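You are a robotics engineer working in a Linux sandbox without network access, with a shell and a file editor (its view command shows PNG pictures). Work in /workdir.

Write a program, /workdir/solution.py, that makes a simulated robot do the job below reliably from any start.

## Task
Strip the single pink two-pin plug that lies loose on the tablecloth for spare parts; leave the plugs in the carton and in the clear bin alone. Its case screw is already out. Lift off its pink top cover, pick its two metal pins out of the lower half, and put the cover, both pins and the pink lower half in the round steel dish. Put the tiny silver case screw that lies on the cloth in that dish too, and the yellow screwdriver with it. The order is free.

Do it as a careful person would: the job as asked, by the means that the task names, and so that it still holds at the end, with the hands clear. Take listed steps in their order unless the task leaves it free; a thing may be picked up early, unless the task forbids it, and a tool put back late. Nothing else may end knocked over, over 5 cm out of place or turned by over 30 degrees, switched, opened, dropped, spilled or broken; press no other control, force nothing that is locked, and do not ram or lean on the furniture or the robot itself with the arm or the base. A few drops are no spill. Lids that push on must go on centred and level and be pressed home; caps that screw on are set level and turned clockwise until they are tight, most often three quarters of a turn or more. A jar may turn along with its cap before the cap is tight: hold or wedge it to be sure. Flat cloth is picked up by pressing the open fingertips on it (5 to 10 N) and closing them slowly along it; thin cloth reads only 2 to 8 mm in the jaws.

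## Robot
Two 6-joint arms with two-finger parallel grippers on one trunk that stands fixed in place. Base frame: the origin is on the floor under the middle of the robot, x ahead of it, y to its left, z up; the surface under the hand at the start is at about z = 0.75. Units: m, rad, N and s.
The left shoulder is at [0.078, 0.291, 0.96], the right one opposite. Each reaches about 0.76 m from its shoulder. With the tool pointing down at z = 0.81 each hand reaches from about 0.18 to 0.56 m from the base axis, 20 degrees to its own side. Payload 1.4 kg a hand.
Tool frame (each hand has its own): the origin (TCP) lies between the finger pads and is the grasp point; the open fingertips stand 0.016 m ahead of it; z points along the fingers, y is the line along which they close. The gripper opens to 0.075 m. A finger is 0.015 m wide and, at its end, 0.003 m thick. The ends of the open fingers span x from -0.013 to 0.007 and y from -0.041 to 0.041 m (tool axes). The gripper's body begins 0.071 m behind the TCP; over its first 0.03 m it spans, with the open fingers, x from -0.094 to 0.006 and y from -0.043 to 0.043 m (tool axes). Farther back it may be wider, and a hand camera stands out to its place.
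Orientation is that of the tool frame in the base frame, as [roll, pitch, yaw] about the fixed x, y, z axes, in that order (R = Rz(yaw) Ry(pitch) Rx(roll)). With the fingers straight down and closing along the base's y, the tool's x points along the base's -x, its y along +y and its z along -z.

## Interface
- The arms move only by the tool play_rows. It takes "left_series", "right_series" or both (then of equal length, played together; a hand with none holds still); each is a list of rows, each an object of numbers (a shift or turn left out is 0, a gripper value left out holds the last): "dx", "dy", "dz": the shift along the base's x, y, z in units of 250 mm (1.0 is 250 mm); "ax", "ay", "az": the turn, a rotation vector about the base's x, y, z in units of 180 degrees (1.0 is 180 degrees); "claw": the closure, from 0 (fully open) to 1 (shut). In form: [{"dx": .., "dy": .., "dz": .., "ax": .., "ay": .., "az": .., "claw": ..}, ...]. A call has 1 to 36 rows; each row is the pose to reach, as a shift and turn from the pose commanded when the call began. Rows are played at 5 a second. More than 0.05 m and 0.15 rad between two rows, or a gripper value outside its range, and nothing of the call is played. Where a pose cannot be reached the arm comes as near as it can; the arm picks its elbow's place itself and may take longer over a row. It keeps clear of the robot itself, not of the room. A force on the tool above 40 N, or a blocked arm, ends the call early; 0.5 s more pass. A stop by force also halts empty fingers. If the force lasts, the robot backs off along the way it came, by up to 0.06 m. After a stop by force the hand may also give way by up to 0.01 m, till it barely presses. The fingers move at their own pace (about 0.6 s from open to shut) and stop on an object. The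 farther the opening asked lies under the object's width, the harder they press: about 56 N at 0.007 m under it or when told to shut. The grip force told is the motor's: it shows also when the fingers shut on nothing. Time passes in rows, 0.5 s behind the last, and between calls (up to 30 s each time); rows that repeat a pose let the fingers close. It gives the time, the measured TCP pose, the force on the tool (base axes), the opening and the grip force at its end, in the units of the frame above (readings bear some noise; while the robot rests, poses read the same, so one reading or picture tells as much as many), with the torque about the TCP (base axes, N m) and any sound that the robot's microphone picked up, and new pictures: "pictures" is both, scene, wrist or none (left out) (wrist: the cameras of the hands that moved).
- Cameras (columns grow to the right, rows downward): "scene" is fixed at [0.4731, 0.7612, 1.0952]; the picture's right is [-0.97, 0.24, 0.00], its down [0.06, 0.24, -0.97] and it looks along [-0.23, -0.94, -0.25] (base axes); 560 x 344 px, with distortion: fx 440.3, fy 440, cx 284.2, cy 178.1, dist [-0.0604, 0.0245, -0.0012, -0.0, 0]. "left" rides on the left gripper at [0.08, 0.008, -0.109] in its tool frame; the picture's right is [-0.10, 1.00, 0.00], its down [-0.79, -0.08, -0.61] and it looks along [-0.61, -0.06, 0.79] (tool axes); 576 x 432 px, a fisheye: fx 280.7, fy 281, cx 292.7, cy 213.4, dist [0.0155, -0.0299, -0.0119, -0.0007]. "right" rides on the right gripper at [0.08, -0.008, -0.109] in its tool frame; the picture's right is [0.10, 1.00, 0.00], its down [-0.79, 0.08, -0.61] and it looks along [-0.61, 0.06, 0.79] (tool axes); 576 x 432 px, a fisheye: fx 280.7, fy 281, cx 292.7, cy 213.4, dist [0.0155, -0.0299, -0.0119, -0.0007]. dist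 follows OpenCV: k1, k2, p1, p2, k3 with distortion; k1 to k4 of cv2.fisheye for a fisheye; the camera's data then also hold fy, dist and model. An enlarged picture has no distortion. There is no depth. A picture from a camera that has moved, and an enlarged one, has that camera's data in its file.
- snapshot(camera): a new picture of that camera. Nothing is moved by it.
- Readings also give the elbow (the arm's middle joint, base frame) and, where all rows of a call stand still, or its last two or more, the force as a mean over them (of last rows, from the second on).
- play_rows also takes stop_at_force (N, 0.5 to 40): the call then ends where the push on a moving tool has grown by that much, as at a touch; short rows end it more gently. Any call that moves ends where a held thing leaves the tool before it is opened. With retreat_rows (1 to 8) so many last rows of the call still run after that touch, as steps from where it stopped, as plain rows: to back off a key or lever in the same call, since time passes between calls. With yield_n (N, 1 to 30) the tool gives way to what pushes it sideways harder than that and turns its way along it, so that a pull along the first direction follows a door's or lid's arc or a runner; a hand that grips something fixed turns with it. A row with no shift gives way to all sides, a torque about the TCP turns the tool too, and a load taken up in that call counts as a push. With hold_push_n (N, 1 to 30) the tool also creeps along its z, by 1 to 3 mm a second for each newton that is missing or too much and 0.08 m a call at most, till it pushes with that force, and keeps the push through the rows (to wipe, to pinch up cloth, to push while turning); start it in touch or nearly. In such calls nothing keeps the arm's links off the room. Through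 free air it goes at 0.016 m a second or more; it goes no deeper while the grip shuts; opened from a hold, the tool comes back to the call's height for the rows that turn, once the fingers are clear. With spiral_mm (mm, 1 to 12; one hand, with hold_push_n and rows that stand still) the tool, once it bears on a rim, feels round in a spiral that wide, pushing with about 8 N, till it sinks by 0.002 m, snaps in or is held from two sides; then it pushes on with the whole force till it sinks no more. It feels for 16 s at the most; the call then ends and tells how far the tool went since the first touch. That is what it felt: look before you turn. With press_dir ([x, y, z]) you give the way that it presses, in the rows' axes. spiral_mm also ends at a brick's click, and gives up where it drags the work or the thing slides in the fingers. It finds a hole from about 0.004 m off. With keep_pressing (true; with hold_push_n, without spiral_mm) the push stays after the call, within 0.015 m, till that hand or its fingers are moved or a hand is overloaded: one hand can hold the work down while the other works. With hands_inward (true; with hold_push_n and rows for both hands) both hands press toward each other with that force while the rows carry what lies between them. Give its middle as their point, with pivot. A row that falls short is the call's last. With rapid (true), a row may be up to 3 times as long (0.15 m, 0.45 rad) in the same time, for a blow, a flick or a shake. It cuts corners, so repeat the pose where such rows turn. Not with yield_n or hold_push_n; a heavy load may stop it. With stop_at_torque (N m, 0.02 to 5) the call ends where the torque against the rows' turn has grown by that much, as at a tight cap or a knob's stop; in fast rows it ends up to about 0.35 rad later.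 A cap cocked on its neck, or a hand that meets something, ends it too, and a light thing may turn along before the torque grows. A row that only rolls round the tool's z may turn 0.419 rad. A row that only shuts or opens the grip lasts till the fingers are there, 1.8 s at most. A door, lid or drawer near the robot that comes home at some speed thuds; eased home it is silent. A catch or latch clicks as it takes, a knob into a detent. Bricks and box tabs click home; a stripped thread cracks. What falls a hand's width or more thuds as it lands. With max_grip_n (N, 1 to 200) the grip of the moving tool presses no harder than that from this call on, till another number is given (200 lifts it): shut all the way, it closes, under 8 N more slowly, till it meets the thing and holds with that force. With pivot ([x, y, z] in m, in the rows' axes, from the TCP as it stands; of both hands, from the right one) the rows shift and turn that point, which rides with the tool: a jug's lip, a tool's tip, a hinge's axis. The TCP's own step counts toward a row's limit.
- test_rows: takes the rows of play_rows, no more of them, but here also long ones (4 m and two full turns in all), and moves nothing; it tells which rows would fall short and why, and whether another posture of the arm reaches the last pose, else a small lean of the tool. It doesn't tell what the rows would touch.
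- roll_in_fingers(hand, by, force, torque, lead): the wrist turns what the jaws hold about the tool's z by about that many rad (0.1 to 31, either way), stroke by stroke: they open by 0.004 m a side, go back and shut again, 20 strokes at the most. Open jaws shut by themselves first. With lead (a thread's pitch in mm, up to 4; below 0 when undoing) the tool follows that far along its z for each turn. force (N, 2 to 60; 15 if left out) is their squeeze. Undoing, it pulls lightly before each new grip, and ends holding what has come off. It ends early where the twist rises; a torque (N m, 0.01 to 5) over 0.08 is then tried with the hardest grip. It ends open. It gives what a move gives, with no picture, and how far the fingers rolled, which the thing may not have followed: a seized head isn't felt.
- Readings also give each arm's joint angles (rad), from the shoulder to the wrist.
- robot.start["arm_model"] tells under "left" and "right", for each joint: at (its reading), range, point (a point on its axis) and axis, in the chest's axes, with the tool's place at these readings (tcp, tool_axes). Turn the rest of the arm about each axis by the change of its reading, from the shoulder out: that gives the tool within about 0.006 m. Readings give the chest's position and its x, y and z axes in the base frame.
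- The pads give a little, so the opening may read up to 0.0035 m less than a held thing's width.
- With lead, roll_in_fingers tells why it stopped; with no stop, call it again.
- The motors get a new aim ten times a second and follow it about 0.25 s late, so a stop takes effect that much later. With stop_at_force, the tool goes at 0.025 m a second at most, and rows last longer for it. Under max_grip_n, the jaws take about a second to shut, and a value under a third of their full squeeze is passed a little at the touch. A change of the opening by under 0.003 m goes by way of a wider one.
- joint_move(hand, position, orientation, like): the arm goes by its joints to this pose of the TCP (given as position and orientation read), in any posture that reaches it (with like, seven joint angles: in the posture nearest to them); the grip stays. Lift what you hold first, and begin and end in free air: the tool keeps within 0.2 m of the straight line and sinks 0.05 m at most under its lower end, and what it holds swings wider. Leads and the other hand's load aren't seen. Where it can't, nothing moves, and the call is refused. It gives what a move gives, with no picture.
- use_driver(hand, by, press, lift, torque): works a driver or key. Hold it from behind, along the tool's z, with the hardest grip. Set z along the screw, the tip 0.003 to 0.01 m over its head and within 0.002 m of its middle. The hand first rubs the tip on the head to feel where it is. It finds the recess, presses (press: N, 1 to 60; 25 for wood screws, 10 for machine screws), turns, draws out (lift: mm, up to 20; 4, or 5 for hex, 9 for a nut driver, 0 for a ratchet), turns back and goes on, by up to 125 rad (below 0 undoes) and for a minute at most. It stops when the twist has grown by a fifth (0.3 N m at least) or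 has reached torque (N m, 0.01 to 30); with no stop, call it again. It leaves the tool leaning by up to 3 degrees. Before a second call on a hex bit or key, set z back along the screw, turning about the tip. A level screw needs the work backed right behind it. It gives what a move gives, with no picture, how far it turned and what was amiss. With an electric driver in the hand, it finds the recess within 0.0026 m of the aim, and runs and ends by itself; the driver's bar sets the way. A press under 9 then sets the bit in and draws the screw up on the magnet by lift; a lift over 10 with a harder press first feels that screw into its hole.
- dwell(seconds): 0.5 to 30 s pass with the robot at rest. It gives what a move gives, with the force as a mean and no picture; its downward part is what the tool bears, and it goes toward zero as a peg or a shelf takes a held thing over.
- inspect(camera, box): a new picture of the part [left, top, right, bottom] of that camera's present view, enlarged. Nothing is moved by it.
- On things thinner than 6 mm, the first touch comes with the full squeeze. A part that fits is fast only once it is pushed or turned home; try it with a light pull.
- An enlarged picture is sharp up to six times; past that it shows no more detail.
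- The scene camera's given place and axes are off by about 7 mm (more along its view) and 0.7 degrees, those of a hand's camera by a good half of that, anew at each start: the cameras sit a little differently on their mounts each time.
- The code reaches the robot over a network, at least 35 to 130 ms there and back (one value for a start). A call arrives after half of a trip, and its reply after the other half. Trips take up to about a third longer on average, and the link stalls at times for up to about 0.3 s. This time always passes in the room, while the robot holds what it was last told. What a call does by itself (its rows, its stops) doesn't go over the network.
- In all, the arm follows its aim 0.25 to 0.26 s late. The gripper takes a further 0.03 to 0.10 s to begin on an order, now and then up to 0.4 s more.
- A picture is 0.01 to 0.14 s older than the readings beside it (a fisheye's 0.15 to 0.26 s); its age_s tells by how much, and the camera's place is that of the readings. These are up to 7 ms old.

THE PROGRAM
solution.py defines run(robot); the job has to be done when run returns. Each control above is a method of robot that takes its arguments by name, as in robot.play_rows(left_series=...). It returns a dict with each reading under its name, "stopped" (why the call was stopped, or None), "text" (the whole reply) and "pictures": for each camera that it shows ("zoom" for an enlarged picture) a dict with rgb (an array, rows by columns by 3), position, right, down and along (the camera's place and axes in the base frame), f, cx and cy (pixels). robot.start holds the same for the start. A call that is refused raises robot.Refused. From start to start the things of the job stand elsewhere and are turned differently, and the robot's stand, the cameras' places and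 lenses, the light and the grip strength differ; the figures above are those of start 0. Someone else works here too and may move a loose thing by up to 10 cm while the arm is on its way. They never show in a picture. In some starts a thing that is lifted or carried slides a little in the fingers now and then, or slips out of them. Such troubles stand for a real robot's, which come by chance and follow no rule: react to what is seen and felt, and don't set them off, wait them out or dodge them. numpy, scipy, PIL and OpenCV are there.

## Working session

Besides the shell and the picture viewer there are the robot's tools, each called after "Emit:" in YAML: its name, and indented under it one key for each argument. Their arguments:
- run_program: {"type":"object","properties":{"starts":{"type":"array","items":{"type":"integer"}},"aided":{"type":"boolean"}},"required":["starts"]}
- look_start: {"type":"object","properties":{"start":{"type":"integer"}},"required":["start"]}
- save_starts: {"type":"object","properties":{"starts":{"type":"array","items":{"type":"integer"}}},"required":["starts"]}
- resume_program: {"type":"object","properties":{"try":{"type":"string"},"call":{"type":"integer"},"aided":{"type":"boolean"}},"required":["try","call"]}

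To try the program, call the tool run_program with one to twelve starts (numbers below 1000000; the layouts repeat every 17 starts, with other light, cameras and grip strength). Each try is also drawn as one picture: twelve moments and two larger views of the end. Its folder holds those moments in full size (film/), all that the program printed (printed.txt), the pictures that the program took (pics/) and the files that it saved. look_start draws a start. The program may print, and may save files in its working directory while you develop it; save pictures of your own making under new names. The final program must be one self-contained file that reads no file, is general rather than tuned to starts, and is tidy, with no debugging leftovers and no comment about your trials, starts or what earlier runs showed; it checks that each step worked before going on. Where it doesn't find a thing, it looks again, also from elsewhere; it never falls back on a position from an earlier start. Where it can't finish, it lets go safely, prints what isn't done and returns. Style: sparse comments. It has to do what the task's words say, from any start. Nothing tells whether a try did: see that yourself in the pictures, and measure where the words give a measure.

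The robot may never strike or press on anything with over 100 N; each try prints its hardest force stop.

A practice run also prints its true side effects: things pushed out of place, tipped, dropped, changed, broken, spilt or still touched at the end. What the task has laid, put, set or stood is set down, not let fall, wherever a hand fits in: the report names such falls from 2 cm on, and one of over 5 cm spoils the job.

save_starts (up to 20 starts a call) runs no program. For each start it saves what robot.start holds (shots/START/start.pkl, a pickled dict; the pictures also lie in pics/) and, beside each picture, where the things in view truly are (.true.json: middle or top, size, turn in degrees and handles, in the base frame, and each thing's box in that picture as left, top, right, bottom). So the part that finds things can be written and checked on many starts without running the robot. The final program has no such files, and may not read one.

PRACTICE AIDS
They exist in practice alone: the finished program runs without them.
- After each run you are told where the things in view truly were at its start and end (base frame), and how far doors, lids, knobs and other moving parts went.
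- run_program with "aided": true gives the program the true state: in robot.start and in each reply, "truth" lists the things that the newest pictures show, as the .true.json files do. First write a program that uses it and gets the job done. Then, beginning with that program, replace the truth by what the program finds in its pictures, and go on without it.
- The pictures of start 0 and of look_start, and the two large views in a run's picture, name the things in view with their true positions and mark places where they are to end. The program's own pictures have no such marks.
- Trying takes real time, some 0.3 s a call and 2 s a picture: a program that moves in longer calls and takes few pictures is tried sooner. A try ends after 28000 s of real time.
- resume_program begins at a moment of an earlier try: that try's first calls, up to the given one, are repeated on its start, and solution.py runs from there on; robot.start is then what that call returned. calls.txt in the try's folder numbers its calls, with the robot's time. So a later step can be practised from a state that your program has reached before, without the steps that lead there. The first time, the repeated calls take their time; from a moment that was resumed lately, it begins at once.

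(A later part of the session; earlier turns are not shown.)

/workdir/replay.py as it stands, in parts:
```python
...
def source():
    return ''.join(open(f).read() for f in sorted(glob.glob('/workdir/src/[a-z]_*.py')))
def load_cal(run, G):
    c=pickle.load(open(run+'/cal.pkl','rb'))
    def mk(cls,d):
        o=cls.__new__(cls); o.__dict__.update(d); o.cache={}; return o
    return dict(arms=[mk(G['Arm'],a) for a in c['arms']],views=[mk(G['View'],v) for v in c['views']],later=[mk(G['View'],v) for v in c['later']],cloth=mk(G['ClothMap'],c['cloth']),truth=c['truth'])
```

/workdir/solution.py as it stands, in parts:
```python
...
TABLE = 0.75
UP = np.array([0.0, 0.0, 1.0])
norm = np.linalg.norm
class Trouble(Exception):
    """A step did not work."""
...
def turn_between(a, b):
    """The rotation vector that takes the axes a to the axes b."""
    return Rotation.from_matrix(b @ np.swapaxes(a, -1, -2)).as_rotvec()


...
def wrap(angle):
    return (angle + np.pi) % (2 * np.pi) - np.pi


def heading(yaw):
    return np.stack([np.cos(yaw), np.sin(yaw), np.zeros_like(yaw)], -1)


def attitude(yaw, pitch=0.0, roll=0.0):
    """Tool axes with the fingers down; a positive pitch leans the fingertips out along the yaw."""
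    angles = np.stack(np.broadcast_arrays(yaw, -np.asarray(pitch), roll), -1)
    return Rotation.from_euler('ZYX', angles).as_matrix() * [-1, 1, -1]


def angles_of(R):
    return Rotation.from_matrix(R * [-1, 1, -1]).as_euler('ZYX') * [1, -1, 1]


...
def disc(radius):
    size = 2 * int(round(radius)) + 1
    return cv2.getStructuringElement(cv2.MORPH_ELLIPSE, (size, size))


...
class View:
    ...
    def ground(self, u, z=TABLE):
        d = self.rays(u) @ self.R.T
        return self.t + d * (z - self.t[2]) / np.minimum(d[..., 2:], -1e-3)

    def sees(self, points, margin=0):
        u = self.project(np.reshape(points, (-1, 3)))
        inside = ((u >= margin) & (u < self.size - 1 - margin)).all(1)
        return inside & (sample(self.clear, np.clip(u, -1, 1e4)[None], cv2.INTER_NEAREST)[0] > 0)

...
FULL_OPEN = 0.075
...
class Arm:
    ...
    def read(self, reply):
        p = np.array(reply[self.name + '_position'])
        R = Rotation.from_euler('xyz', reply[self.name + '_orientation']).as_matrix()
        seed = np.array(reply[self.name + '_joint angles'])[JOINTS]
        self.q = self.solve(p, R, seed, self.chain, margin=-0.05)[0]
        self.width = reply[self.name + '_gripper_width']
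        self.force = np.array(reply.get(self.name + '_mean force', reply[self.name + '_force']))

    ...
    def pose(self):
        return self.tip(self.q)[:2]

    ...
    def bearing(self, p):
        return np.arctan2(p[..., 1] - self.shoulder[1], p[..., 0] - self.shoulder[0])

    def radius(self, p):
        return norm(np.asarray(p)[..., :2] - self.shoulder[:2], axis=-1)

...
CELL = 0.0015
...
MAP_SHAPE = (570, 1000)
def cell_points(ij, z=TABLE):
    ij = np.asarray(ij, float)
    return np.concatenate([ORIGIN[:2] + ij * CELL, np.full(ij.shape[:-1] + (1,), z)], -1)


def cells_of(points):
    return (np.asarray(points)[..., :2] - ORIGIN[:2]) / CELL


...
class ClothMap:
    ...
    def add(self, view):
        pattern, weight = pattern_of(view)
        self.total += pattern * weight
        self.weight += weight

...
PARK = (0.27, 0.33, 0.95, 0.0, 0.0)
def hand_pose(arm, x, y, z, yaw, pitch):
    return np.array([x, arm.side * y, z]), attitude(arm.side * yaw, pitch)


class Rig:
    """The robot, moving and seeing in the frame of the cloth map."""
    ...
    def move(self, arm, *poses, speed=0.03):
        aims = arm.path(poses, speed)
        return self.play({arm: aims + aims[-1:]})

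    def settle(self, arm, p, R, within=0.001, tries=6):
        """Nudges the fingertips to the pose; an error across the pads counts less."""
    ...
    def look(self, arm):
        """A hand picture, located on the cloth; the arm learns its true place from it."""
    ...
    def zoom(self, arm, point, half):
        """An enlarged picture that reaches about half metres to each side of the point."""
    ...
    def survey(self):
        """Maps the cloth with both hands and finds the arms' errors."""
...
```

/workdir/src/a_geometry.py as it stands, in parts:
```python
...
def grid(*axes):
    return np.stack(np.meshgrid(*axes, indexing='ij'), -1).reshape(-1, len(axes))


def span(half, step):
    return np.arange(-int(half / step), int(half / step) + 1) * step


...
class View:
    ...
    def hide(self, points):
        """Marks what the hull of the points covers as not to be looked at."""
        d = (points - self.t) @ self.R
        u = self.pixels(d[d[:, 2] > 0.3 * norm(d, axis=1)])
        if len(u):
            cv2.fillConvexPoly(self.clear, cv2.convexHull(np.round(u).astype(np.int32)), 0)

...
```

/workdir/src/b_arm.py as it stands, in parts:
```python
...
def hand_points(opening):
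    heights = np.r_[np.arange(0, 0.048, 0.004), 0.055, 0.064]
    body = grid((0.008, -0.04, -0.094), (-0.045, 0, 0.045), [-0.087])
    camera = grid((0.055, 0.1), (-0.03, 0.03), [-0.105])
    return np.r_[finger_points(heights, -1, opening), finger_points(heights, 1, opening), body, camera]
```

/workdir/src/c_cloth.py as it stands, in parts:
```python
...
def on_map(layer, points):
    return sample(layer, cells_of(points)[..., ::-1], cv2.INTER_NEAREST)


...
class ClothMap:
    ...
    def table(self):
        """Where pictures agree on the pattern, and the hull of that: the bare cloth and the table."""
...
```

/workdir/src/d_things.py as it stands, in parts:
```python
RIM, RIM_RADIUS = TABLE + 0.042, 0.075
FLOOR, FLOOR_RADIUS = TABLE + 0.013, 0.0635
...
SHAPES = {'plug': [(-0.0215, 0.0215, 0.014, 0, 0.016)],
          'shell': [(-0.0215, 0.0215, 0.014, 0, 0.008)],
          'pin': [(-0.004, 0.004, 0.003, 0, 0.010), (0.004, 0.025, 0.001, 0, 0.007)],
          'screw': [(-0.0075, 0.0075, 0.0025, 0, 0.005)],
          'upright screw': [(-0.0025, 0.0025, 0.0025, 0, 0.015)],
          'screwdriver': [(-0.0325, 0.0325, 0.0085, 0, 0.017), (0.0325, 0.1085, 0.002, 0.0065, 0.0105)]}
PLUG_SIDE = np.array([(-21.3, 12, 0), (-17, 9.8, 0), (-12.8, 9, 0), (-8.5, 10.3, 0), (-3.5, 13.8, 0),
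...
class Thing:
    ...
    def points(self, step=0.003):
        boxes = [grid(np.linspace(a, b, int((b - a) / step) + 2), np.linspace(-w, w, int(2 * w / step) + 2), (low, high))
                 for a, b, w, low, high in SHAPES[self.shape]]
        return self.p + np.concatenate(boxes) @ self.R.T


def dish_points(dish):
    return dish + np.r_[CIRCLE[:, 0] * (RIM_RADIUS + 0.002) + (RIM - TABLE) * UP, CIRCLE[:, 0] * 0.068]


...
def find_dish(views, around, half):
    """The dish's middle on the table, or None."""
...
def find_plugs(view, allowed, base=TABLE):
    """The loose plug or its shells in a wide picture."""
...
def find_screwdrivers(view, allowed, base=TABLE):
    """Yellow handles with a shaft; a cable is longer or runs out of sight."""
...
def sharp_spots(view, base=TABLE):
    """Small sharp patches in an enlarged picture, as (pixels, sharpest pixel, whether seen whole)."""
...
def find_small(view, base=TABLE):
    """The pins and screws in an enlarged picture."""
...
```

View /workdir/pics/a.png

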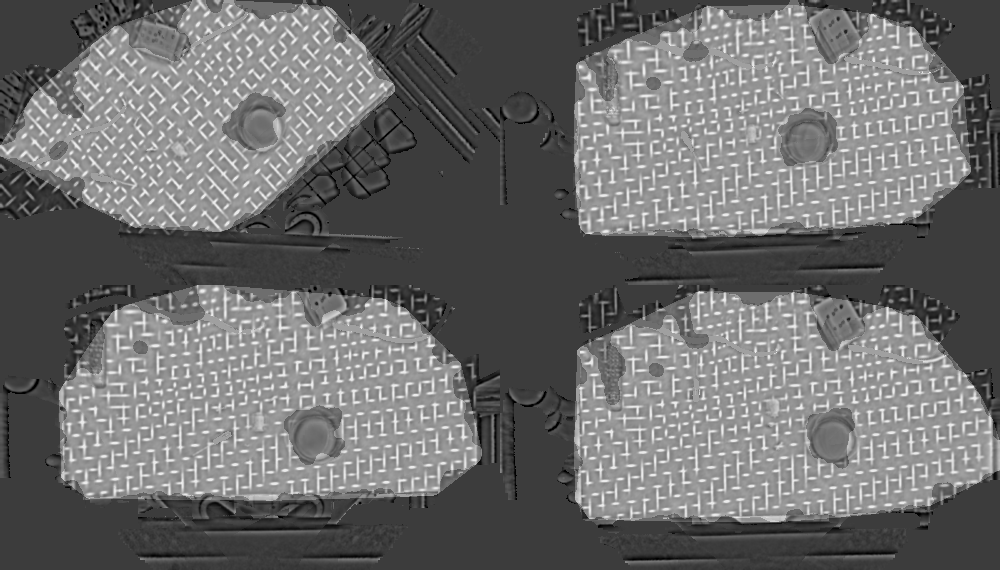

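```bash
cd /workdir && cat > src/f_plan.py <<'E'
CRUISE = RIM + 0.016
ALONG = [(t + k * np.pi, 3 * abs(t)) for t in (0, -0.25, 0.25) for k in (0, 1)]
SHELL_HOLDS = [(0.006, 0, 0.028, 0), (0.006, np.pi, 0.028, 0), (0, np.pi / 2, 0.043, 1), (0, -np.pi / 2, 0.043, 1)]
# For each shape: the ways to hold it (place along it, turn, width, cost), the height of the pads' middle
# and of the fingertips over its base, the most that the fingers may lean sideways, and the squeeze.
GRIPS = {'plug': (SHELL_HOLDS, 0.013, 0.0098, 0.0, 20),
         'shell': (SHELL_HOLDS, 0.005, 0.0015, 0.0, 20),
         'pin': ([(0, t, 0.006, cost) for t, cost in ALONG], 0.004, 0.001, 0.3, 20),
         'screw': ([(0, t, 0.005, cost) for t, cost in ALONG], 0.0025, 0.0, 0.1, 15),
         'upright screw': ([(0, t, 0.005, 0) for t in np.arange(0, 6.2, 0.3)], 0.012, 0.005, 0.2, 15),
         'screwdriver': ([(x, t / 2, 0.017, abs(x) * 30 + cost) for x in (0.002, -0.012) for t, cost in
                          [(2 * t if abs(t) > 1 else t, cost) for t, cost in ALONG[:2]] + [(t + 2 * k * np.pi, 0.7) for t in (-0.3, 0.3) for k in (0, 1)]],
                         0.0085, 0.0015, 0.3, 35)}


class Hold:
    """A fingertip pose for gripping or letting go."""

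    def __init__(self, cost, arm, p, R, width, opening):
        self.cost, self.arm, self.p, self.R, self.width, self.opening = cost, arm, p, R, width, opening


def relief(things, dish, margin):
    """The heights of what stands on the table, grown sideways by the margin."""
    away = norm(cell_points(np.moveaxis(np.indices(MAP_SHAPE), 0, -1)) - dish, axis=-1)
    heights = np.interp(away, [FLOOR_RADIUS, 0.0705, RIM_RADIUS], [FLOOR, RIM, RIM], right=TABLE).astype(np.float32)
    for thing in things:
        points = thing.points()
        cells = np.clip(np.round(cells_of(points)).astype(int), 0, np.array(MAP_SHAPE) - 1)
        np.maximum.at(heights, tuple(cells.T), points[:, 2])
    return cv2.dilate(heights, disc(margin / CELL))


def touch_height(heights, points, p, R):
    """The fingertips' height at which points that ride with the hand meet the heights, for each pose."""
    offsets = points @ np.swapaxes(R, -1, -2)
    return (on_map(heights, p[..., None, :] + offsets) - offsets[..., 2]).max(-1)


def cruising(p, R, load=None):
    """The place over p at which the open hand and its load pass over everything."""
    points = hand_points(FULL_OPEN) if load is None else np.r_[hand_points(0.03), load]
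    lowest = (points @ np.swapaxes(R, -1, -2))[..., 2].min(-1)
    return np.concatenate([p[..., :2], np.maximum(p[..., 2] + 0.02, CRUISE - lowest)[..., None]], -1)


def posture_cost(arm, p, R, load=None):
    """Infinite where the pose, or the one over it, is out of reach; high where the elbow is nearly straight."""
    q, ok = arm.reach(p, R, margin=0.06)
    ok &= arm.reach(cruising(p, R, load), R)[1]
    twist = wrap(angles_of(R)[:, 0] - arm.bearing(p))
    return np.where(ok, (twist / 2.2) ** 2 + (np.maximum(0.8 - q[:, 2], 0) / 0.25) ** 2, np.inf)


def plan_grip(arms, thing, others, dish):
    """The best way to take the thing, with the way on to the dish in mind."""
    holds, middle, low, lean, _ = GRIPS[thing.shape]
    choice, pitch, roll, gap = grid(range(len(holds)), np.arange(-0.3, 0.71, 0.1), span(lean + 0.01, 0.1), (0.016, 0.01)).T
    place, turned, width, cost = np.array(holds)[choice.astype(int)].T
    R, opening = attitude(thing.yaw + turned, pitch, roll), width + gap
    point = thing.p + place[:, None] * heading(thing.yaw) + middle * UP
    rise = low - middle + 0.0055 * np.abs(np.sin(pitch)) + opening / 2 * np.abs(np.sin(roll))
    p = point + R[:, :, 2] * (rise / R[:, 2, 2])[:, None]
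    cost = cost + (pitch / 0.45) ** 2 + (roll / 0.2) ** 2 + (gap < 0.015)
    for margin, penalty in ((0.0015, 30), (0.004, 3), (0.008, 1)):
        heights = relief(others, dish, margin)
        heights[heights <= TABLE] -= 0.005
        for size in np.unique(opening):
            same = opening == size
            cost[same] += penalty * (touch_height(heights, hand_points(size), p[same], R[same]) > p[same, 2] - margin / 2)
    plans = []
    for arm in arms:
        needed = (arm.radius(dish) - 0.48) / 0.23
        carry = 6 if needed > 0.6 else np.minimum((np.maximum(needed - pitch, 0) / 0.3) ** 2, 6) + max(needed, 0)
        total = cost + carry + posture_cost(arm, p, R)
        k = np.argmin(total)
        plans.append(Hold(total[k], arm, p[k], R[k], width[k], opening[k]))
    best = min(plans, key=lambda plan: plan.cost)
    debug('grip plan', thing.shape, [round(plan.cost, 1) for plan in plans], best.arm.name, best.p, np.degrees(angles_of(best.R)).round(), best.opening)
    if not np.isfinite(best.cost):
        raise Trouble(f'the {thing.kind} is out of reach')
    return best


def plan_release(grip, thing, others, dish, spots, spot_cost):
    """The best way to set the held thing down at one of the spots, or None."""
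    arm, random = grip.arm, np.random.default_rng(0)
    opening = grip.width + 0.008
    load = (thing.points(0.006) - grip.p) @ grip.R
    middle = (thing.p + SHAPES[thing.shape][0][-1] / 2 * UP - grip.p) @ grip.R
    _, pitch, roll = angles_of(grip.R)
    tight, roomy = (relief(others, dish, margin) for margin in (0.0045, 0.009))
    count = 5000
    spot = spots[random.integers(len(spots), size=count)]
    x = np.c_[spot[:, :2], random.uniform(-1.7, 1.7, count), pitch + random.uniform(-0.4, 0.7, count) * random.integers(2, size=count),
              roll * random.choice([0, 0.5, 1], count)]
    best = None
    for spread in (1.0, 0.4, 0):
        x[:, 3] = np.clip(x[:, 3], -0.35, 0.7)
        spot = np.c_[x[:, :2], np.full(len(x), spots[0, 2])]
        R = attitude(arm.bearing(spot) + x[:, 2], x[:, 3], x[:, 4])
        p = spot - R @ middle
        lowest = [np.maximum(touch_height(heights, load, p, R), touch_height(heights, hand_points(opening), p, R))
                  for heights in (tight, roomy)]
        fall = lowest[0] - p[:, 2] - SHAPES[thing.shape][0][-1] / 2
        p[:, 2] = lowest[0] + 0.0015
        cost = fall / 0.003 + np.minimum((lowest[1] - lowest[0]) / 0.005, 1.5) + spot_cost(p[:, None] + load @ np.swapaxes(R, 1, 2))
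        cost += ((x[:, 3] - pitch) / 0.4) ** 2 + ((x[:, 4] - roll) / 0.2) ** 2 + np.where(fall > 0.017, np.inf, 0)
        order = np.argsort(cost + (x[:, 2] / 2.2) ** 2 + 20 * np.maximum(arm.radius(p) - 0.5 - 0.23 * x[:, 3], 0) ** 0.5)[:400]
        cost = cost[order] + posture_cost(arm, p[order], R[order], load)
        k = order[np.argmin(cost)]
        if not np.isfinite(cost.min()):
            break
        best = Hold(cost.min(), arm, p[k], R[k], grip.width, opening)
        debug_fall = fall[k]
        elite = x[order[np.argsort(cost)[:10]]]
        x = np.r_[elite, np.repeat(elite, 100, 0) + spread * random.normal(size=(1000, 5)) * [0.004, 0.004, 0.15, 0.05, 0]]
    if best:
        debug('release plan', round(best.cost, 1), best.p - dish * [1, 1, 0], np.degrees(angles_of(best.R)).round(), 'fall', round(debug_fall * 1000, 1))
    return best


E
python3 - <<'E'
s=open('/workdir/src/f_plan.py').read()
a=s.index("         'screwdriver': ([(x, t / 2"); b=s.index("class Hold")
s=s[:a]+'''         'screwdriver': ([(x, t, 0.017, 30 * abs(x) + cost) for x in (0.002, -0.012) for t, cost in along(0.15)],
                         0.0085, 0.0015, 0.3, 35)}


'''+s[b:]
s=s.replace('''CRUISE = RIM + 0.016
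ALONG = [(t + k * np.pi, 3 * abs(t)) for t in (0, -0.25, 0.25) for k in (0, 1)]
''','''def along(slack):
    """Turns of the hand that put the pads along a thing or nearly so, with their costs."""
    return [(k * np.pi + s * slack, 0.7 * abs(s)) for s in (0, -1, 1) for k in (0, 1)]


CRUISE = RIM + 0.016
''').replace("in ALONG], 0.004","in along(0.25)], 0.004").replace("in ALONG], 0.0025","in along(0.3)], 0.0025")
open('/workdir/src/f_plan.py','w').write(s)
E
cat > src/g_job.py <<'E'
NEEDED = {'shell': 2, 'pin': 2, 'screw': 1, 'screwdriver': 1}
SMALL = ('pin', 'screw')


def count(things, kind):
    return sum(thing.kind == kind or 2 * (kind == 'shell' and thing.kind == 'plug') for thing in things)


def family(thing):
    return 'shell' if thing.kind == 'plug' else thing.kind


class Job:
    def __init__(self, robot):
        self.rig = Rig(robot)
        self.dish = None
        self.lying, self.stored = [], []
        self.last_seen = {}

    def on_table(self, p, slack=0.0):
        near = np.array([on_map(self.rig.table, p + slack * heading(a)) for a in np.arange(6.0)]).max(0) > 0
        reach = np.min([arm.radius(p) for arm in self.rig.arms], 0) < 0.66
        return near & reach & (norm((p - self.dish)[..., :2], axis=-1) > RIM_RADIUS)

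    def unseen(self, kinds):
        return [kind for kind in kinds if count(self.lying + self.stored, kind) < NEEDED[kind]]

    def note(self, thing):
        same = [old for old in self.lying if family(old) == family(thing) and norm(old.p - thing.p) < 0.015]
        if all(old.score <= thing.score for old in same):
            self.lying = [old for old in self.lying if old not in same] + [thing]

    def large_things(self, view, kinds):
        def allowed(p):
            return self.on_table(p, 0.06)

        return ((find_plugs(view, allowed) if 'shell' in kinds else [])
                + (find_screwdrivers(view, allowed) if 'screwdriver' in kinds else []))

    def hide_known(self, view, kinds=('plug', 'shell', 'screwdriver')):
        view.hide(dish_points(self.dish))
        for thing in self.lying + self.stored:
            if thing.kind in kinds:
                for points in thing.boxes(0.002):
                    view.hide(points)
        return view

    # Moving about

    def travel(self, arm, p, R):
        """Goes up, across and down to the pose, with the other hand out of the way."""
        other = self.rig.other(arm)
        rest = hand_pose(other, *PARK)
        if norm(other.pose[0] - rest[0]) > 0.03:
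            other.opening = FULL_OPEN
            self.rig.move(other, *self.rise(other), rest, speed=0.04)
        over = cruising(p, R, arm.load) - 0.02 * UP
        self.rig.move(arm, *self.rise(arm), (np.maximum(p, cruising(p - UP, R, arm.load)), R))

    def rise(self, arm):
        p, R = arm.pose
        high = cruising(p - UP, R, arm.load)
        return [(high, R)] if high[2] > p[2] + 0.006 else []

    def look_over(self, point, twist=0.0, distance=0.11):
        """Brings a hand's camera over the point and takes a picture."""
        options = []
        for arm in self.rig.arms:
            pitch = np.arange(-0.2, 0.75, 0.05)
            R = attitude(arm.bearing(point) + twist, pitch)
            p = point - distance * R[:, :, 2]
            p[:, 2] = np.maximum(p[:, 2], CRUISE + 0.015)
            cost = pitch + 0.3 * posture_cost(arm, p, R) + 0.5 * norm(arm.pose[0] - point)
            options.append((cost.min(), arm, p[np.argmin(cost)], R[np.argmin(cost)]))
        cost, arm, p, R = min(options, key=lambda option: option[0])
        if not np.isfinite(cost):
            return None
        arm.opening = FULL_OPEN
        self.travel(arm, p, R)
        view = self.rig.look(arm)
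        if view.located:
            self.rig.cloth.add(view)
            self.rig.table = self.rig.table | self.rig.cloth.table()[1]
        return arm

    # Finding things

    def search(self, kinds, around, reach=0.7, twist=0.0):
        """Looks over the table, from the given point outwards, till things of these kinds are found."""
        cells = grid(np.arange(0.1, 0.75, 0.015), np.arange(-0.7, 0.75, 0.015), [TABLE + 0.005])
        distance = norm((cells - around)[:, :2], axis=1)
        done, tried, arm = distance > reach, [], None
        for _ in range(60):
            missing = self.unseen(kinds)
            todo = ~done & self.on_table(cells)
            for thing in self.lying:
                todo &= (norm(cells[:, None, :2] - thing.points(0.01)[:, :2], axis=2) > 0.008).all(1)
            if not missing or not todo.any():
                break
            near = np.zeros_like(todo) if arm is None else todo & self.well_seen(arm.wide, cells)
            near &= distance < distance[todo].min() + 0.06
            target = np.flatnonzero(near if near.any() else todo)
            target = target[np.argmin(distance[target])]
            middle = cells[todo & (norm(cells - cells[target], axis=1) < 0.08)].mean(0)
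            if not near.any():
                arm = self.look_over((middle + cells[target]) / 2, twist)
                if arm is not None:
                    for thing in self.large_things(arm.wide, missing):
                        self.note(thing)
                    self.hide_known(arm.wide)
            done[target] = True
            if arm is None:
                done |= norm(cells - cells[target], axis=1) < 0.04
            elif not set(missing) & set(SMALL):
                done |= self.well_seen(arm.wide, cells) & arm.wide.sees(cells, 50)
            else:
                tile = self.hide_known(self.rig.zoom(arm, middle, 0.09))
                done |= self.well_seen(tile, cells)
                self.examine(arm, tile, tried)

    @staticmethod
    def well_seen(view, points):
        return view.sees(points, 25) & ((view.t[2] - TABLE) / ((points - view.t) ** 2).sum(-1) > 2.1)

    def examine(self, arm, tile, tried):
        """Takes a closer look at each sharp spot of the tile."""
        for pixels, _, _ in sharp_spots(tile):
            point = tile.ground(pixels.mean(0), TABLE + 0.005)
            known = [thing.points(0.01) for thing in self.lying] + tried
            if (tile.t[2] - TABLE) / norm(point - tile.t) ** 2 < 1.9 or not self.on_table(point):
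                continue
            if all(norm((points - point)[..., :2], axis=-1).min() > 0.008 for points in known):
                tried.append(point)
                for thing in find_small(self.hide_known(self.rig.zoom(arm, point, 0.035))):
                    if self.on_table(thing.p):
                        debug('found', thing.shape, thing.p, round(np.degrees(thing.yaw)))
                        self.note(thing)

    def find(self, kind):
        for twist in (0.0, 0.9, -0.9):
            self.search([kind], self.last_seen[kind], twist=twist) if not count(self.lying, kind) else None
            found = [thing for thing in self.lying if family(thing) == kind]
            if found:
                return max(found, key=lambda thing: thing.score)
        raise Trouble(f'the {kind} is not to be found')

    def follow_dish(self, view):
        """Finds the dish anew in the picture; False if it is not to be seen near its last place."""
        for half in (0.012, 0.14):
            dish = find_dish([view], self.dish, half)
            if dish is not None:
                for thing in self.stored:
                    thing.p = thing.p + dish - self.dish
                self.dish = dish
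                return True
        return False

    # Handling things

    def approach(self, thing):
        """Hovers over the thing till a picture from there bears the plan out."""
        for _ in range(4):
            others = [other for other in self.lying + self.stored if other is not thing]
            grip = plan_grip(self.rig.arms, thing, others, self.dish)
            arm = grip.arm
            if _ and arm is last.arm and norm(grip.p - last.p) < 0.012 and norm(turn_between(grip.R, last.R)) < 0.35:
                return thing, grip
            last, arm.opening = grip, FULL_OPEN
            self.travel(arm, grip.p, grip.R)
            view = self.rig.look(arm)
            self.lying.remove(thing)
            self.last_seen[family(thing)] = thing.p
            if thing.kind in SMALL:
                seen = find_small(self.hide_known(self.rig.zoom(arm, thing.p + 0.005 * UP, 0.04)))
            else:
                seen = self.large_things(view, [family(thing)])
            seen = [new for new in seen if family(new) == family(thing) and self.on_table(new.p, 0.06)
                    and all(norm(new.p - old.p) > 0.015 for old in self.lying if family(old) == family(new))]
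            if not seen:
                raise Trouble(f'the {thing.kind} is not where it was')
            before, thing = thing, min(seen, key=lambda new: norm(new.p - thing.p))
            debug('seen', thing.shape, thing.p, (thing.p - before.p) * 1000, round(np.degrees(wrap(thing.yaw - before.yaw))), round(thing.score, 2))
            self.lying.append(thing)
        raise Trouble(f'no steady view of the {thing.kind}')

    def take(self, thing, grip):
        arm, rig = grip.arm, self.rig
        arm.opening = grip.opening
        rig.move(arm, (cruising(grip.p - UP, grip.R), grip.R))
        rig.move(arm, (grip.p + 0.02 * UP, grip.R), (grip.p + 0.004 * UP, grip.R), speed=0.012)
        rig.look(arm)
        rig.move(arm, (grip.p, grip.R), speed=0.004)
        rig.settle(arm, grip.p, grip.R, 0.001)
        rig.grip(arm, 0.0, max_grip_n=GRIPS[thing.shape][-1])
        grip.p, grip.R = arm.pose
        debug('closed', round(arm.width * 1000, 1), 'at', grip.p, arm.force)
        self.lying.remove(thing)
        if thing.kind == 'plug':
            self.lying.append(Thing('shell', thing.p, thing.yaw))
            thing = Thing('shell', thing.p, thing.yaw, base=TABLE + 0.008)
        if not grip.width - 0.0045 < arm.width < grip.width + 0.005:
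            raise Trouble(f'the fingers missed the {thing.kind}')
        arm.load = (thing.points(0.006) - grip.p) @ grip.R
        rig.move(arm, (grip.p + 0.02 * UP, grip.R), speed=0.008)
        rig.move(arm, *self.rise(arm), speed=0.015)
        debug('lifted', round(arm.width * 1000, 1))
        dev_look(self, arm, thing)
        return thing

    def plan_into_dish(self, thing, grip):
        spots = self.dish + grid(span(0.056, 0.002), span(0.056, 0.002), [FLOOR - TABLE])
        across = heading(min(self.rig.arms, key=lambda arm: arm.radius(self.dish)).bearing(self.dish) + np.pi / 2)

        def spot_cost(points):
            """Keeps a lane free for the screwdriver."""
            if thing.kind == 'screwdriver':
                return 0
            return np.maximum(0.016 - np.abs((points - self.dish) @ across).min(1), 0) / 0.005

        spots = spots[norm((spots - self.dish)[:, :2], axis=1) < 0.056]
        return plan_release(grip, thing, self.lying + self.stored, self.dish, spots, spot_cost)

    def plan_hand_over(self, thing, grip):
        """A place on the bare cloth from which the other arm can take the thing."""
        other = self.rig.other(grip.arm)
        free = cv2.erode(self.rig.bare, disc(0.025 / CELL)) & (relief(self.lying, self.dish, 0.035) <= TABLE)
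        spots = grid(np.arange(0.15, 0.55, 0.004), span(0.3, 0.004), [TABLE])
        spots = spots[(on_map(free, spots) > 0) & (other.radius(spots) < 0.54) & (grip.arm.radius(spots) < 0.6)]

        def spot_cost(points):
            crowded = 5 * (on_map(free, points) == 0).mean(1) + 20 * (on_map(self.rig.table, points) == 0).any(1)
            return crowded + np.maximum(other.radius(points[:, 0]) - 0.42, 0) / 0.04

        return plan_release(grip, thing, self.lying + self.stored, self.dish, spots, spot_cost) if len(spots) else None

    def deliver(self, thing, grip):
        """Sets the held thing in the dish, or where the other arm can reach it."""
        arm, rig = grip.arm, self.rig
        for _ in range(4):
            dish, place = self.dish, self.plan_into_dish(thing, grip)
            in_dish = place is not None and place.cost < 12
            if not in_dish:
                place = self.plan_hand_over(thing, grip) or grip
            self.travel(arm, place.p, place.R)
            view = rig.look(arm)
            if not in_dish:
                break
            if not self.follow_dish(view):
                raise Trouble('the dish is not where it was')
            if norm(self.dish - dish) < 0.004:
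                place.p = place.p + self.dish - dish
                break
        rig.move(arm, (place.p + 0.012 * UP, place.R), speed=0.012)
        rig.move(arm, (place.p, place.R), speed=0.005)
        rig.settle(arm, place.p, place.R, 0.0018)
        debug('letting go', round(arm.width * 1000, 1), arm.force)
        if arm.width < grip.width - 0.0045:
            raise Trouble(f'the {thing.kind} has left the fingers')
        rig.grip(arm, arm.width + 0.009)
        p, R = arm.pose
        arm.load = None
        rig.move(arm, (p + 0.015 * UP, R), speed=0.008)
        rig.move(arm, *self.rise(arm), speed=0.02)
        axis = R @ grip.R.T @ heading(thing.yaw)
        left = Thing(thing.shape, p + R @ grip.R.T @ (thing.p - grip.p), np.arctan2(axis[1], axis[0]),
                     base=FLOOR if in_dish else TABLE)
        (self.stored if in_dish else self.lying).append(left)
        dev_look(self, arm, left)

    def recover(self):
        for arm in self.rig.arms:
            try:
                if arm.opening < FULL_OPEN:
                    self.rig.grip(arm, max(arm.width, 0) + 0.009)
                arm.load = None
                if self.rise(arm):
                    self.rig.move(arm, *self.rise(arm), speed=0.015)
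            except Trouble as trouble:
                print(trouble)

    def put_away(self, kind):
        for _ in range(4 * NEEDED[kind] + 4):
            if count(self.stored, kind) >= NEEDED[kind]:
                return
            try:
                thing, grip = self.approach(self.find(kind))
                self.deliver(self.take(thing, grip), grip)
            except Trouble as trouble:
                print(trouble)
                self.recover()

    def do(self):
        rig = self.rig
        rig.survey()
        self.dish = find_dish(rig.views[:8], np.array([0.4, -0.12]), 0.34)
        for view in rig.views:
            for thing in self.large_things(view, NEEDED):
                self.note(thing)
        debug('things', [(thing.shape, thing.p[:2], round(thing.score, 2)) for thing in self.lying])
        plug = max([thing for thing in self.lying if family(thing) == 'shell'], key=lambda thing: thing.score)
        self.last_seen = dict.fromkeys(NEEDED, plug.p)
        self.search(NEEDED, plug.p)
        for kind in NEEDED:
            self.put_away(kind)
        for arm in rig.arms:
            rig.move(arm, *self.rise(arm), hand_pose(arm, *PARK))


E
python3 - <<'E'
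s=open('/workdir/src/d_things.py').read()
s=s.replace('''        return self.p + np.concatenate(boxes) @ self.R.T
''','''        return self.p + np.concatenate(boxes) @ self.R.T

    def boxes(self, grow):
        return [self.p + grid((a - grow, b + grow), (-w - grow, w + grow), (low, high + grow)) @ self.R.T
                for a, b, w, low, high in SHAPES[self.shape]]
''')
open('/workdir/src/d_things.py','w').write(s)
s=open('/workdir/src/g_job.py').read()
s=s.replace("        over = cruising(p, R, arm.load) - 0.02 * UP\n","")
open('/workdir/src/g_job.py','w').write(s)
E
cat > src/dev_rec.py <<'E'
import pickle as _pickle, time as _time, traceback as _tb
np.set_printoptions(precision=3, suppress=True, linewidth=200, legacy='1.25')
_state = dict(robot=None, lines=[], views=[], t0=_time.process_time())


def debug(*a):
    r = _state['robot']
    _state['lines'].append(f'[c{len(r._log) - 1} p{r._pic}] ' + ' '.join(str(x) for x in a))


def print(*a, _print=print):
    debug('PRINT', *a)
    _print(f"[c{len(_state['robot']._log) - 1}]", *a)


def dev_look(job, arm, thing):
    if DEV_LOOKS:
        job.rig.look(arm)
        job.rig.zoom(arm, arm.pose[0] if arm.load is not None else thing.p, 0.04)
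        if arm.load is not None and thing.p[2] > TABLE:
            job.rig.zoom(arm, thing.p, 0.04)


class Recorder:
    def __init__(self, robot):
        self._robot, self._log, self._pic = robot, [], 0
        self.Refused = robot.Refused
        self.start = robot.start
        self._keep('start', {}, robot.start)

    def _keep(self, name, args, r):
        light = {k: v for k, v in r.items() if k != 'pictures'}
        light['pictures'] = {c: {k: v for k, v in p.items() if k != 'rgb'} for c, p in (r.get('pictures') or {}).items()}
        self._pic += bool(r.get('pictures'))
        self._log.append((name, args, light))
        if r.get('stopped'):
            debug('STOPPED', r['stopped'], '|', r['text'][:300])

    def __getattr__(self, name):
        def call(**args):
            r = getattr(self._robot, name)(**args)
            self._keep(name, args, r)
            return r
        return call


_place = Rig.place_view
def _place_view(self, arm, picture):
    view = _place(self, arm, picture)
    view.call, view.arm, view.tip, view.held = len(self.robot._log) - 1, arm.name, arm.pose, arm.load is not None
    _state['views'].append(view)
    for old in _state['views'][14:-6]: old.cache = {}
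    return view
Rig.place_view = _place_view


def run(robot):
    robot = _state['robot'] = Recorder(robot)
    job = Job(robot)
    try:
        job.do()
        print('stored', [t.kind for t in job.stored])
    except Exception:
        print(_tb.format_exc()[-900:])
    finally:
        views = [dict({k: x for k, x in v.__dict__.items() if k not in ('rgb', 'cache', 'clear')}, clear=cv2.imencode('.png', v.clear)[1]) for v in _state['views']]
        _pickle.dump(dict(log=robot._log, views=views, dish=job.dish, things=[t.__dict__ for t in job.stored + job.lying]), open('log.pkl', 'wb'))
        debug('cpu', round(_time.process_time() - _state['t0']))
        open('debug.txt', 'w').write('\n'.join(_state['lines']) + '\n')
E
cat > build.sh <<'E'
#!/bin/sh
cd /workdir && cat src/[a-z]_*.py src/dev_rec.py > solution.py && echo "DEV_LOOKS = ${1:-0}" >> solution.py && python3 -m py_compile solution.py
E
chmod +x build.sh && ./build.sh 1
cat > t10.py <<'E'
from replay import *
import time
exec(source()); np.set_printoptions(precision=3, suppress=True, linewidth=200, legacy='1.25')
def debug(*a): print('     ',*a)
for r in (0,7):
    c=load_cal(f'runs/006_start{r}',globals()); job=Job.__new__(Job); job.rig=Rig.__new__(Rig); job.rig.arms=c['arms']; job.rig.bare,job.rig.table=c['cloth'].table()
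    sh={'plug cover':'plug','plug pin':'pin','case screw':'upright screw','yellow screwdriver':'screwdriver'}
    job.lying=[Thing(sh[t['name']],t['centre'],np.radians(t['yaw'])+(np.pi/2 if 'plug' in t['name'] else 0)) for t in c['truth'] if t['name'] in sh]; job.stored=[]
    job.dish=np.r_[[t for t in c['truth'] if t['name']=='steel parts dish'][0]['centre'][:2],TABLE]
    for th in sorted(job.lying,key=lambda t:t.kind=='screwdriver'):
        t=time.time(); job.lying.remove(th); g=plan_grip(job.rig.arms,th,job.lying,job.dish); t1=time.time()
        if th.kind=='plug': th=Thing('shell',th.p,th.yaw,base=TABLE+.008)
        pl=job.plan_into_dish(th,g); t2=time.time()
        if pl is None or th.kind=='screwdriver': job.plan_hand_over(th,g)
        print(th.kind,round(t1-t,1),round(t2-t1,1))
E
python3 t10.py
```

```text
      grip plan plug [1.1, 0.3] right [0.455 0.014 0.761] [ 0. 11.  0.] 0.044
      release plan 0.0 [-0.013  0.029  0.767] [26. 11. -0.] fall 0.0
shell 0.4 0.9
      grip plan pin [6.5, 0.8] right [ 0.564 -0.075  0.754] [44. 17. -6.] 0.022
      release plan 0.0 [-0.006 -0.026  0.768] [20. 17. -6.] fall 0.0
pin 1.8 0.8
      grip plan pin [1.1, 1.7] left [0.52  0.038 0.753] [-70.  17.   0.] 0.022
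      release plan 0.0 [-0.021  0.031  0.767] [-32.  17.   0.] fall 0.0
pin 1.7 1.4
      grip plan upright screw [1.0, 0.0] right [0.265 0.064 0.755] [64. -0.  0.] 0.021
      release plan 0.0 [-0.032  0.024  0.77 ] [28. -0.  0.] fall 0.0
screw 4.0 0.8
      grip plan screwdriver [1.2, 1.6] left [0.398 0.188 0.753] [25. 17. -0.] 0.033
      release plan 0.0 [-0.14   0.131  0.755] [-55.  17.   0.] fall -0.0
screwdriver 2.8 0.7
      grip plan plug [0.2, 2.6] left [0.384 0.258 0.76 ] [45. -0.  0.] 0.044
      release plan 0.5 [0.015 0.027 0.768] [-35.   4.   0.] fall 1.4
shell 0.4 1.4
      grip plan pin [0.1, inf] left [0.463 0.389 0.751] [-24.  -0.   0.] 0.022
      release plan 0.0 [-0.033 -0.01   0.766] [-38.  -0.  -0.] fall 0.0
pin 1.6 1.7
      grip plan pin [0.5, inf] left [0.379 0.341 0.751] [96. -0.  0.] 0.022
      release plan 0.0 [-0.033 -0.01   0.766] [-38.  -0.  -0.] fall 0.0
pin 1.9 1.6
      grip plan upright screw [0.0, 0.1] left [0.232 0.102 0.755] [-54.  -0.   0.] 0.021
      release plan 0.0 [0.002 0.044 0.77 ] [-31.  -0.   0.] fall 0.0
screw 4.1 1.4
      grip plan screwdriver [0.2, inf] left [0.282 0.44  0.751] [80. -0.  0.] 0.033
      release plan 2.6 [-0.016 -0.01   0.773] [-113.  -11.    0.] fall 6.1
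      release plan 0.0 [-0.143  0.007  0.753] [-48.  -0.   0.] fall -0.0
screwdriver 3.2 1.6
```

Emit:
run_program:
  starts: [0,7]

```text
start 0: the program ran to its end; ended at 1636 s after 836 calls; force stops 0; side effects: none; picture: runs/007_start0/film.png
truly, at the start (base frame, m): plug cover middle [0.449, 0.014, 0.762], turned -90.0 degrees; parts dish top [0.418, -0.151, 0.764], turned -167.0 degrees; plug pin middle [0.564, -0.075, 0.754], turned 134.0 degrees; plug pin middle [0.52, 0.038, 0.754], turned -160.0 degrees; upper-row plug middle [0.449, 0.014, 0.754], turned -90.0 degrees; yellow screwdriver middle [0.398, 0.188, 0.759], turned -155.0 degrees; steel parts dish middle [0.418, -0.151, 0.771], turned -167.0 degrees; remote control middle [0.579, 0.42, 0.761], turned -92.0 degrees
truly, at the end (base frame, m): plug cover middle [0.427, -0.18, 0.776], turned -66.0 degrees; parts dish top [0.418, -0.151, 0.764], turned -167.0 degrees; plug pin middle [0.564, -0.075, 0.754], turned 134.0 degrees; plug pin middle [0.405, -0.127, 0.768], turned -119.0 degrees; upper-row plug middle [0.427, -0.18, 0.768], turned -66.0 degrees; yellow screwdriver middle [0.398, 0.188, 0.759], turned -155.0 degrees; steel parts dish middle [0.418, -0.151, 0.771], turned -167.0 degrees; terminal screw middle [0.396, -0.122, 0.772], turned to 0.0 degrees (shut 720.0, open 0.0); remote control middle [0.579, 0.42, 0.761], turned -92.0 degrees; hex nut middle [0.45, 0.013, 0.751], turned -90.0 degrees
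truly, parts that move: terminal screw turns from 720 (shut) to 0 (open) degrees: 0 at the start, 0 to 0 on the way, 0 at the end; red wire root turns from -90 (shut) to 90 (open) degrees: -0 at the start, -0 to -0 on the way, -0 at the end; white wire root turns from -90 (shut) to 90 (open) degrees: 0 at the start, 0 to 0 on the way, 0 at the end; wide carton flap turns from 0 (shut) to 120 (open) degrees: 214 at the start, 214 to 214 on the way, 214 at the end; previous channel key slides from 0 (shut) to 1 (open) mm: -0 at the start, -0 to -0 on the way, -0 at the end; volume down key slides from 0 (shut) to 1 (open) mm: -0 at the start, -0 to -0 on the way, -0 at the end; volume up key slides from 0 (shut) to 1 (open) mm: -0 at the start, -0 to -0 on the way, -0 at the end; carton lock tab turns from 0 (shut) to 120 (open) degrees: 165 at the start, 165 to 165 on the way, 165 at the end
[c95] the shell is not where it was
[c191] the arm fell short
[c261] the shell is not where it was
[c345] the plug is not where it was
[c459] the shell is not to be found
[c489] the plug is not where it was
[c509] the plug is not where it was
[c603] the arm fell short
[c703] the arm fell short
[c704] the arm fell short
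[c705] the arm fell short
[c738] the pin is not where it was
[c773] the pin is not where it was
[c782] the pin is not where it was
[c789] the pin is not where it was
[c796] the pin is not where it was
[c803] the pin is not where it was
[c819] the pin is not where it was
[c826] the pin is not where it was
[c833] the pin is not where it was
[c834] the arm fell short
[c834] the right arm cannot go there
[c834] the right arm cannot go there
[c834] the right arm cannot go there
[c834] the right arm cannot go there
[c834] the right arm cannot go there
[c834] the right arm cannot go there
[c834] the right arm cannot go there
[c834] the right arm cannot go there
[c834] the right arm cannot go there
[c834] the right arm cannot go there
[c834] the right arm cannot go there
[c834] the right arm cannot go there
[c834] the right arm cannot go there
[c834] the right arm cannot go there
[c834] the right arm cannot go there
[c834] the right arm cannot go there
[c834] the right arm cannot go there
[c834] the right arm cannot go there
[c834] the right arm cannot go there
[c834] the right arm cannot go there
[c834] the right arm cannot go there
[c834] the right arm cannot go there
[c834] the right arm cannot go there
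[c834] the right arm cannot go there
[c834] the right arm cannot go there
[c834] the right arm cannot go there
[c834] the right arm cannot go there
[c834] the right arm cannot go there
[c834] the right arm cannot go there
[c834] the right arm cannot go there
[c834] the right arm cannot go there
[c834] the right arm cannot go there
[c834] the right arm cannot go there
[c834] the right arm cannot go there
[c834] the right arm cannot go there
[c834] the right arm cannot go there
[c836] stored ['shell', 'pin']

start 7: the program ran to its end; ended at 218 s after 181 calls; force stops 0; side effects: none; picture: runs/007_start7/film.png
truly, at the start (base frame, m): plug cover middle [0.38, 0.254, 0.762], turned -45.0 degrees; parts dish top [0.452, 0.014, 0.764], turned -27.0 degrees; plug pin middle [0.463, 0.389, 0.754], turned 66.0 degrees; plug pin middle [0.379, 0.341, 0.754], turned -174.0 degrees; upper-row plug middle [0.38, 0.254, 0.754], turned -45.0 degrees; case screw middle [0.232, 0.102, 0.757], turned -3.0 degrees; yellow screwdriver middle [0.282, 0.442, 0.759], turned -100.0 degrees; steel parts dish middle [0.452, 0.014, 0.771], turned -27.0 degrees; wide carton flap middle [0.388, 0.744, 0.841], turned to 214.0 degrees (shut 0.0, open 120.0); carton lock tab middle [0.496, 0.667, 0.803], turned to 165.0 degrees (shut 0.0, open 120.0); previous channel key middle [0.124, 0.701, 0.772], slid to -0.0 (shut 0.0, open 0.001); next channel key middle [0.133, 0.709, 0.772], slid to -0.0 (shut 0.0, open 0.001); new pink plug middle [0.431, 0.744, 0.803], turned -13.0 degrees; remote control middle [0.111, 0.706, 0.761], turned -46.0 degrees; new pink plug middle [0.46, 0.738, 0.803], turned -13.0 degrees; volume down key middle [0.106, 0.719, 0.772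], slid to -0.0 (shut 0.0, open 0.001)
truly, at the end (base frame, m): plug cover middle [0.38, 0.254, 0.762], turned -45.0 degrees; parts dish top [0.452, 0.014, 0.764], turned -27.0 degrees; plug pin middle [0.463, 0.389, 0.754], turned 66.0 degrees; plug pin middle [0.379, 0.341, 0.754], turned -174.0 degrees; upper-row plug middle [0.38, 0.254, 0.754], turned -45.0 degrees; case screw middle [0.232, 0.102, 0.757], turned -3.0 degrees; yellow screwdriver middle [0.282, 0.442, 0.759], turned -100.0 degrees; terminal screw middle [0.378, 0.351, 0.758], turned to 0.0 degrees (shut 720.0, open 0.0); stripped lead end middle [0.502, 0.426, 0.753], turned -30.0 degrees; white wire middle [0.525, 0.432, 0.753], turned to -0.0 degrees (shut -90.0, open 90.0); remote control middle [0.111, 0.706, 0.761], turned -46.0 degrees; steel parts dish middle [0.452, 0.014, 0.771], turned -27.0 degrees; wide carton flap middle [0.388, 0.744, 0.841], turned to 214.0 degrees (shut 0.0, open 120.0); carton lock tab middle [0.496, 0.667, 0.803], turned to 165.0 degrees (shut 0.0, open 120.0)
truly, parts that move: wide carton flap turns from 0 (shut) to 120 (open) degrees: 214 at the start, 214 to 214 on the way, 214 at the end; carton lock tab turns from 0 (shut) to 120 (open) degrees: 165 at the start, 165 to 165 on the way, 165 at the end; previous channel key slides from 0 (shut) to 1 (open) mm: -0 at the start, -0 to -0 on the way, -0 at the end; next channel key slides from 0 (shut) to 1 (open) mm: -0 at the start, -0 to -0 on the way, -0 at the end; volume down key slides from 0 (shut) to 1 (open) mm: -0 at the start, -0 to -0 on the way, -0 at the end; terminal screw turns from 720 (shut) to 0 (open) degrees: 0 at the start, 0 to 0 on the way, 0 at the end; terminal screw turns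 from 720 (shut) to 0 (open) degrees: 0 at the start, 0 to 0 on the way, 0 at the end; terminal screw turns from 720 (shut) to 0 (open) degrees: 0 at the start, 0 to 0 on the way, 0 at the end
[c181] Traceback (most recent call last):
  File "solution.py", line 1411, in run
    job.do()
    ~~~~~~^^
  File "solution.py", line 1344, in do
    self.search(NEEDED, plug.p)
    ~~~~~~~~~~~^^^^^^^^^^^^^^^^
  File "solution.py", line 1148, in search
    arm = self.look_over((middle + cells[target]) / 2, twist)
  File "solution.py", line 1121, in look_over
    self.travel(arm, p, R)
    ~~~~~~~~~~~^^^^^^^^^^^
  File "solution.py", line 1100, in travel
    self.rig.move(arm, *self.rise(arm), (np.maximum(p, cruising(p - UP, R, arm.load)), R))
    ~~~~~~~~~~~~~^^^^^^^^^^^^^^^^^^^^^^^^^^^^^^^^^^^^^^^^^^^^^^^^^^^^^^^^^^^^^^^^^^^^^^^^^
  File "solution.py", line 820, in move
    self.play({arm: aims + aims[-1:]})
    ~~~~~~~~~^^^^^^^^^^^^^^^^^^^^^^^^^
  File "solution.py", line 816, in play
    raise Trouble(stopped)
<run_path>.Trouble: the arm fell short
```

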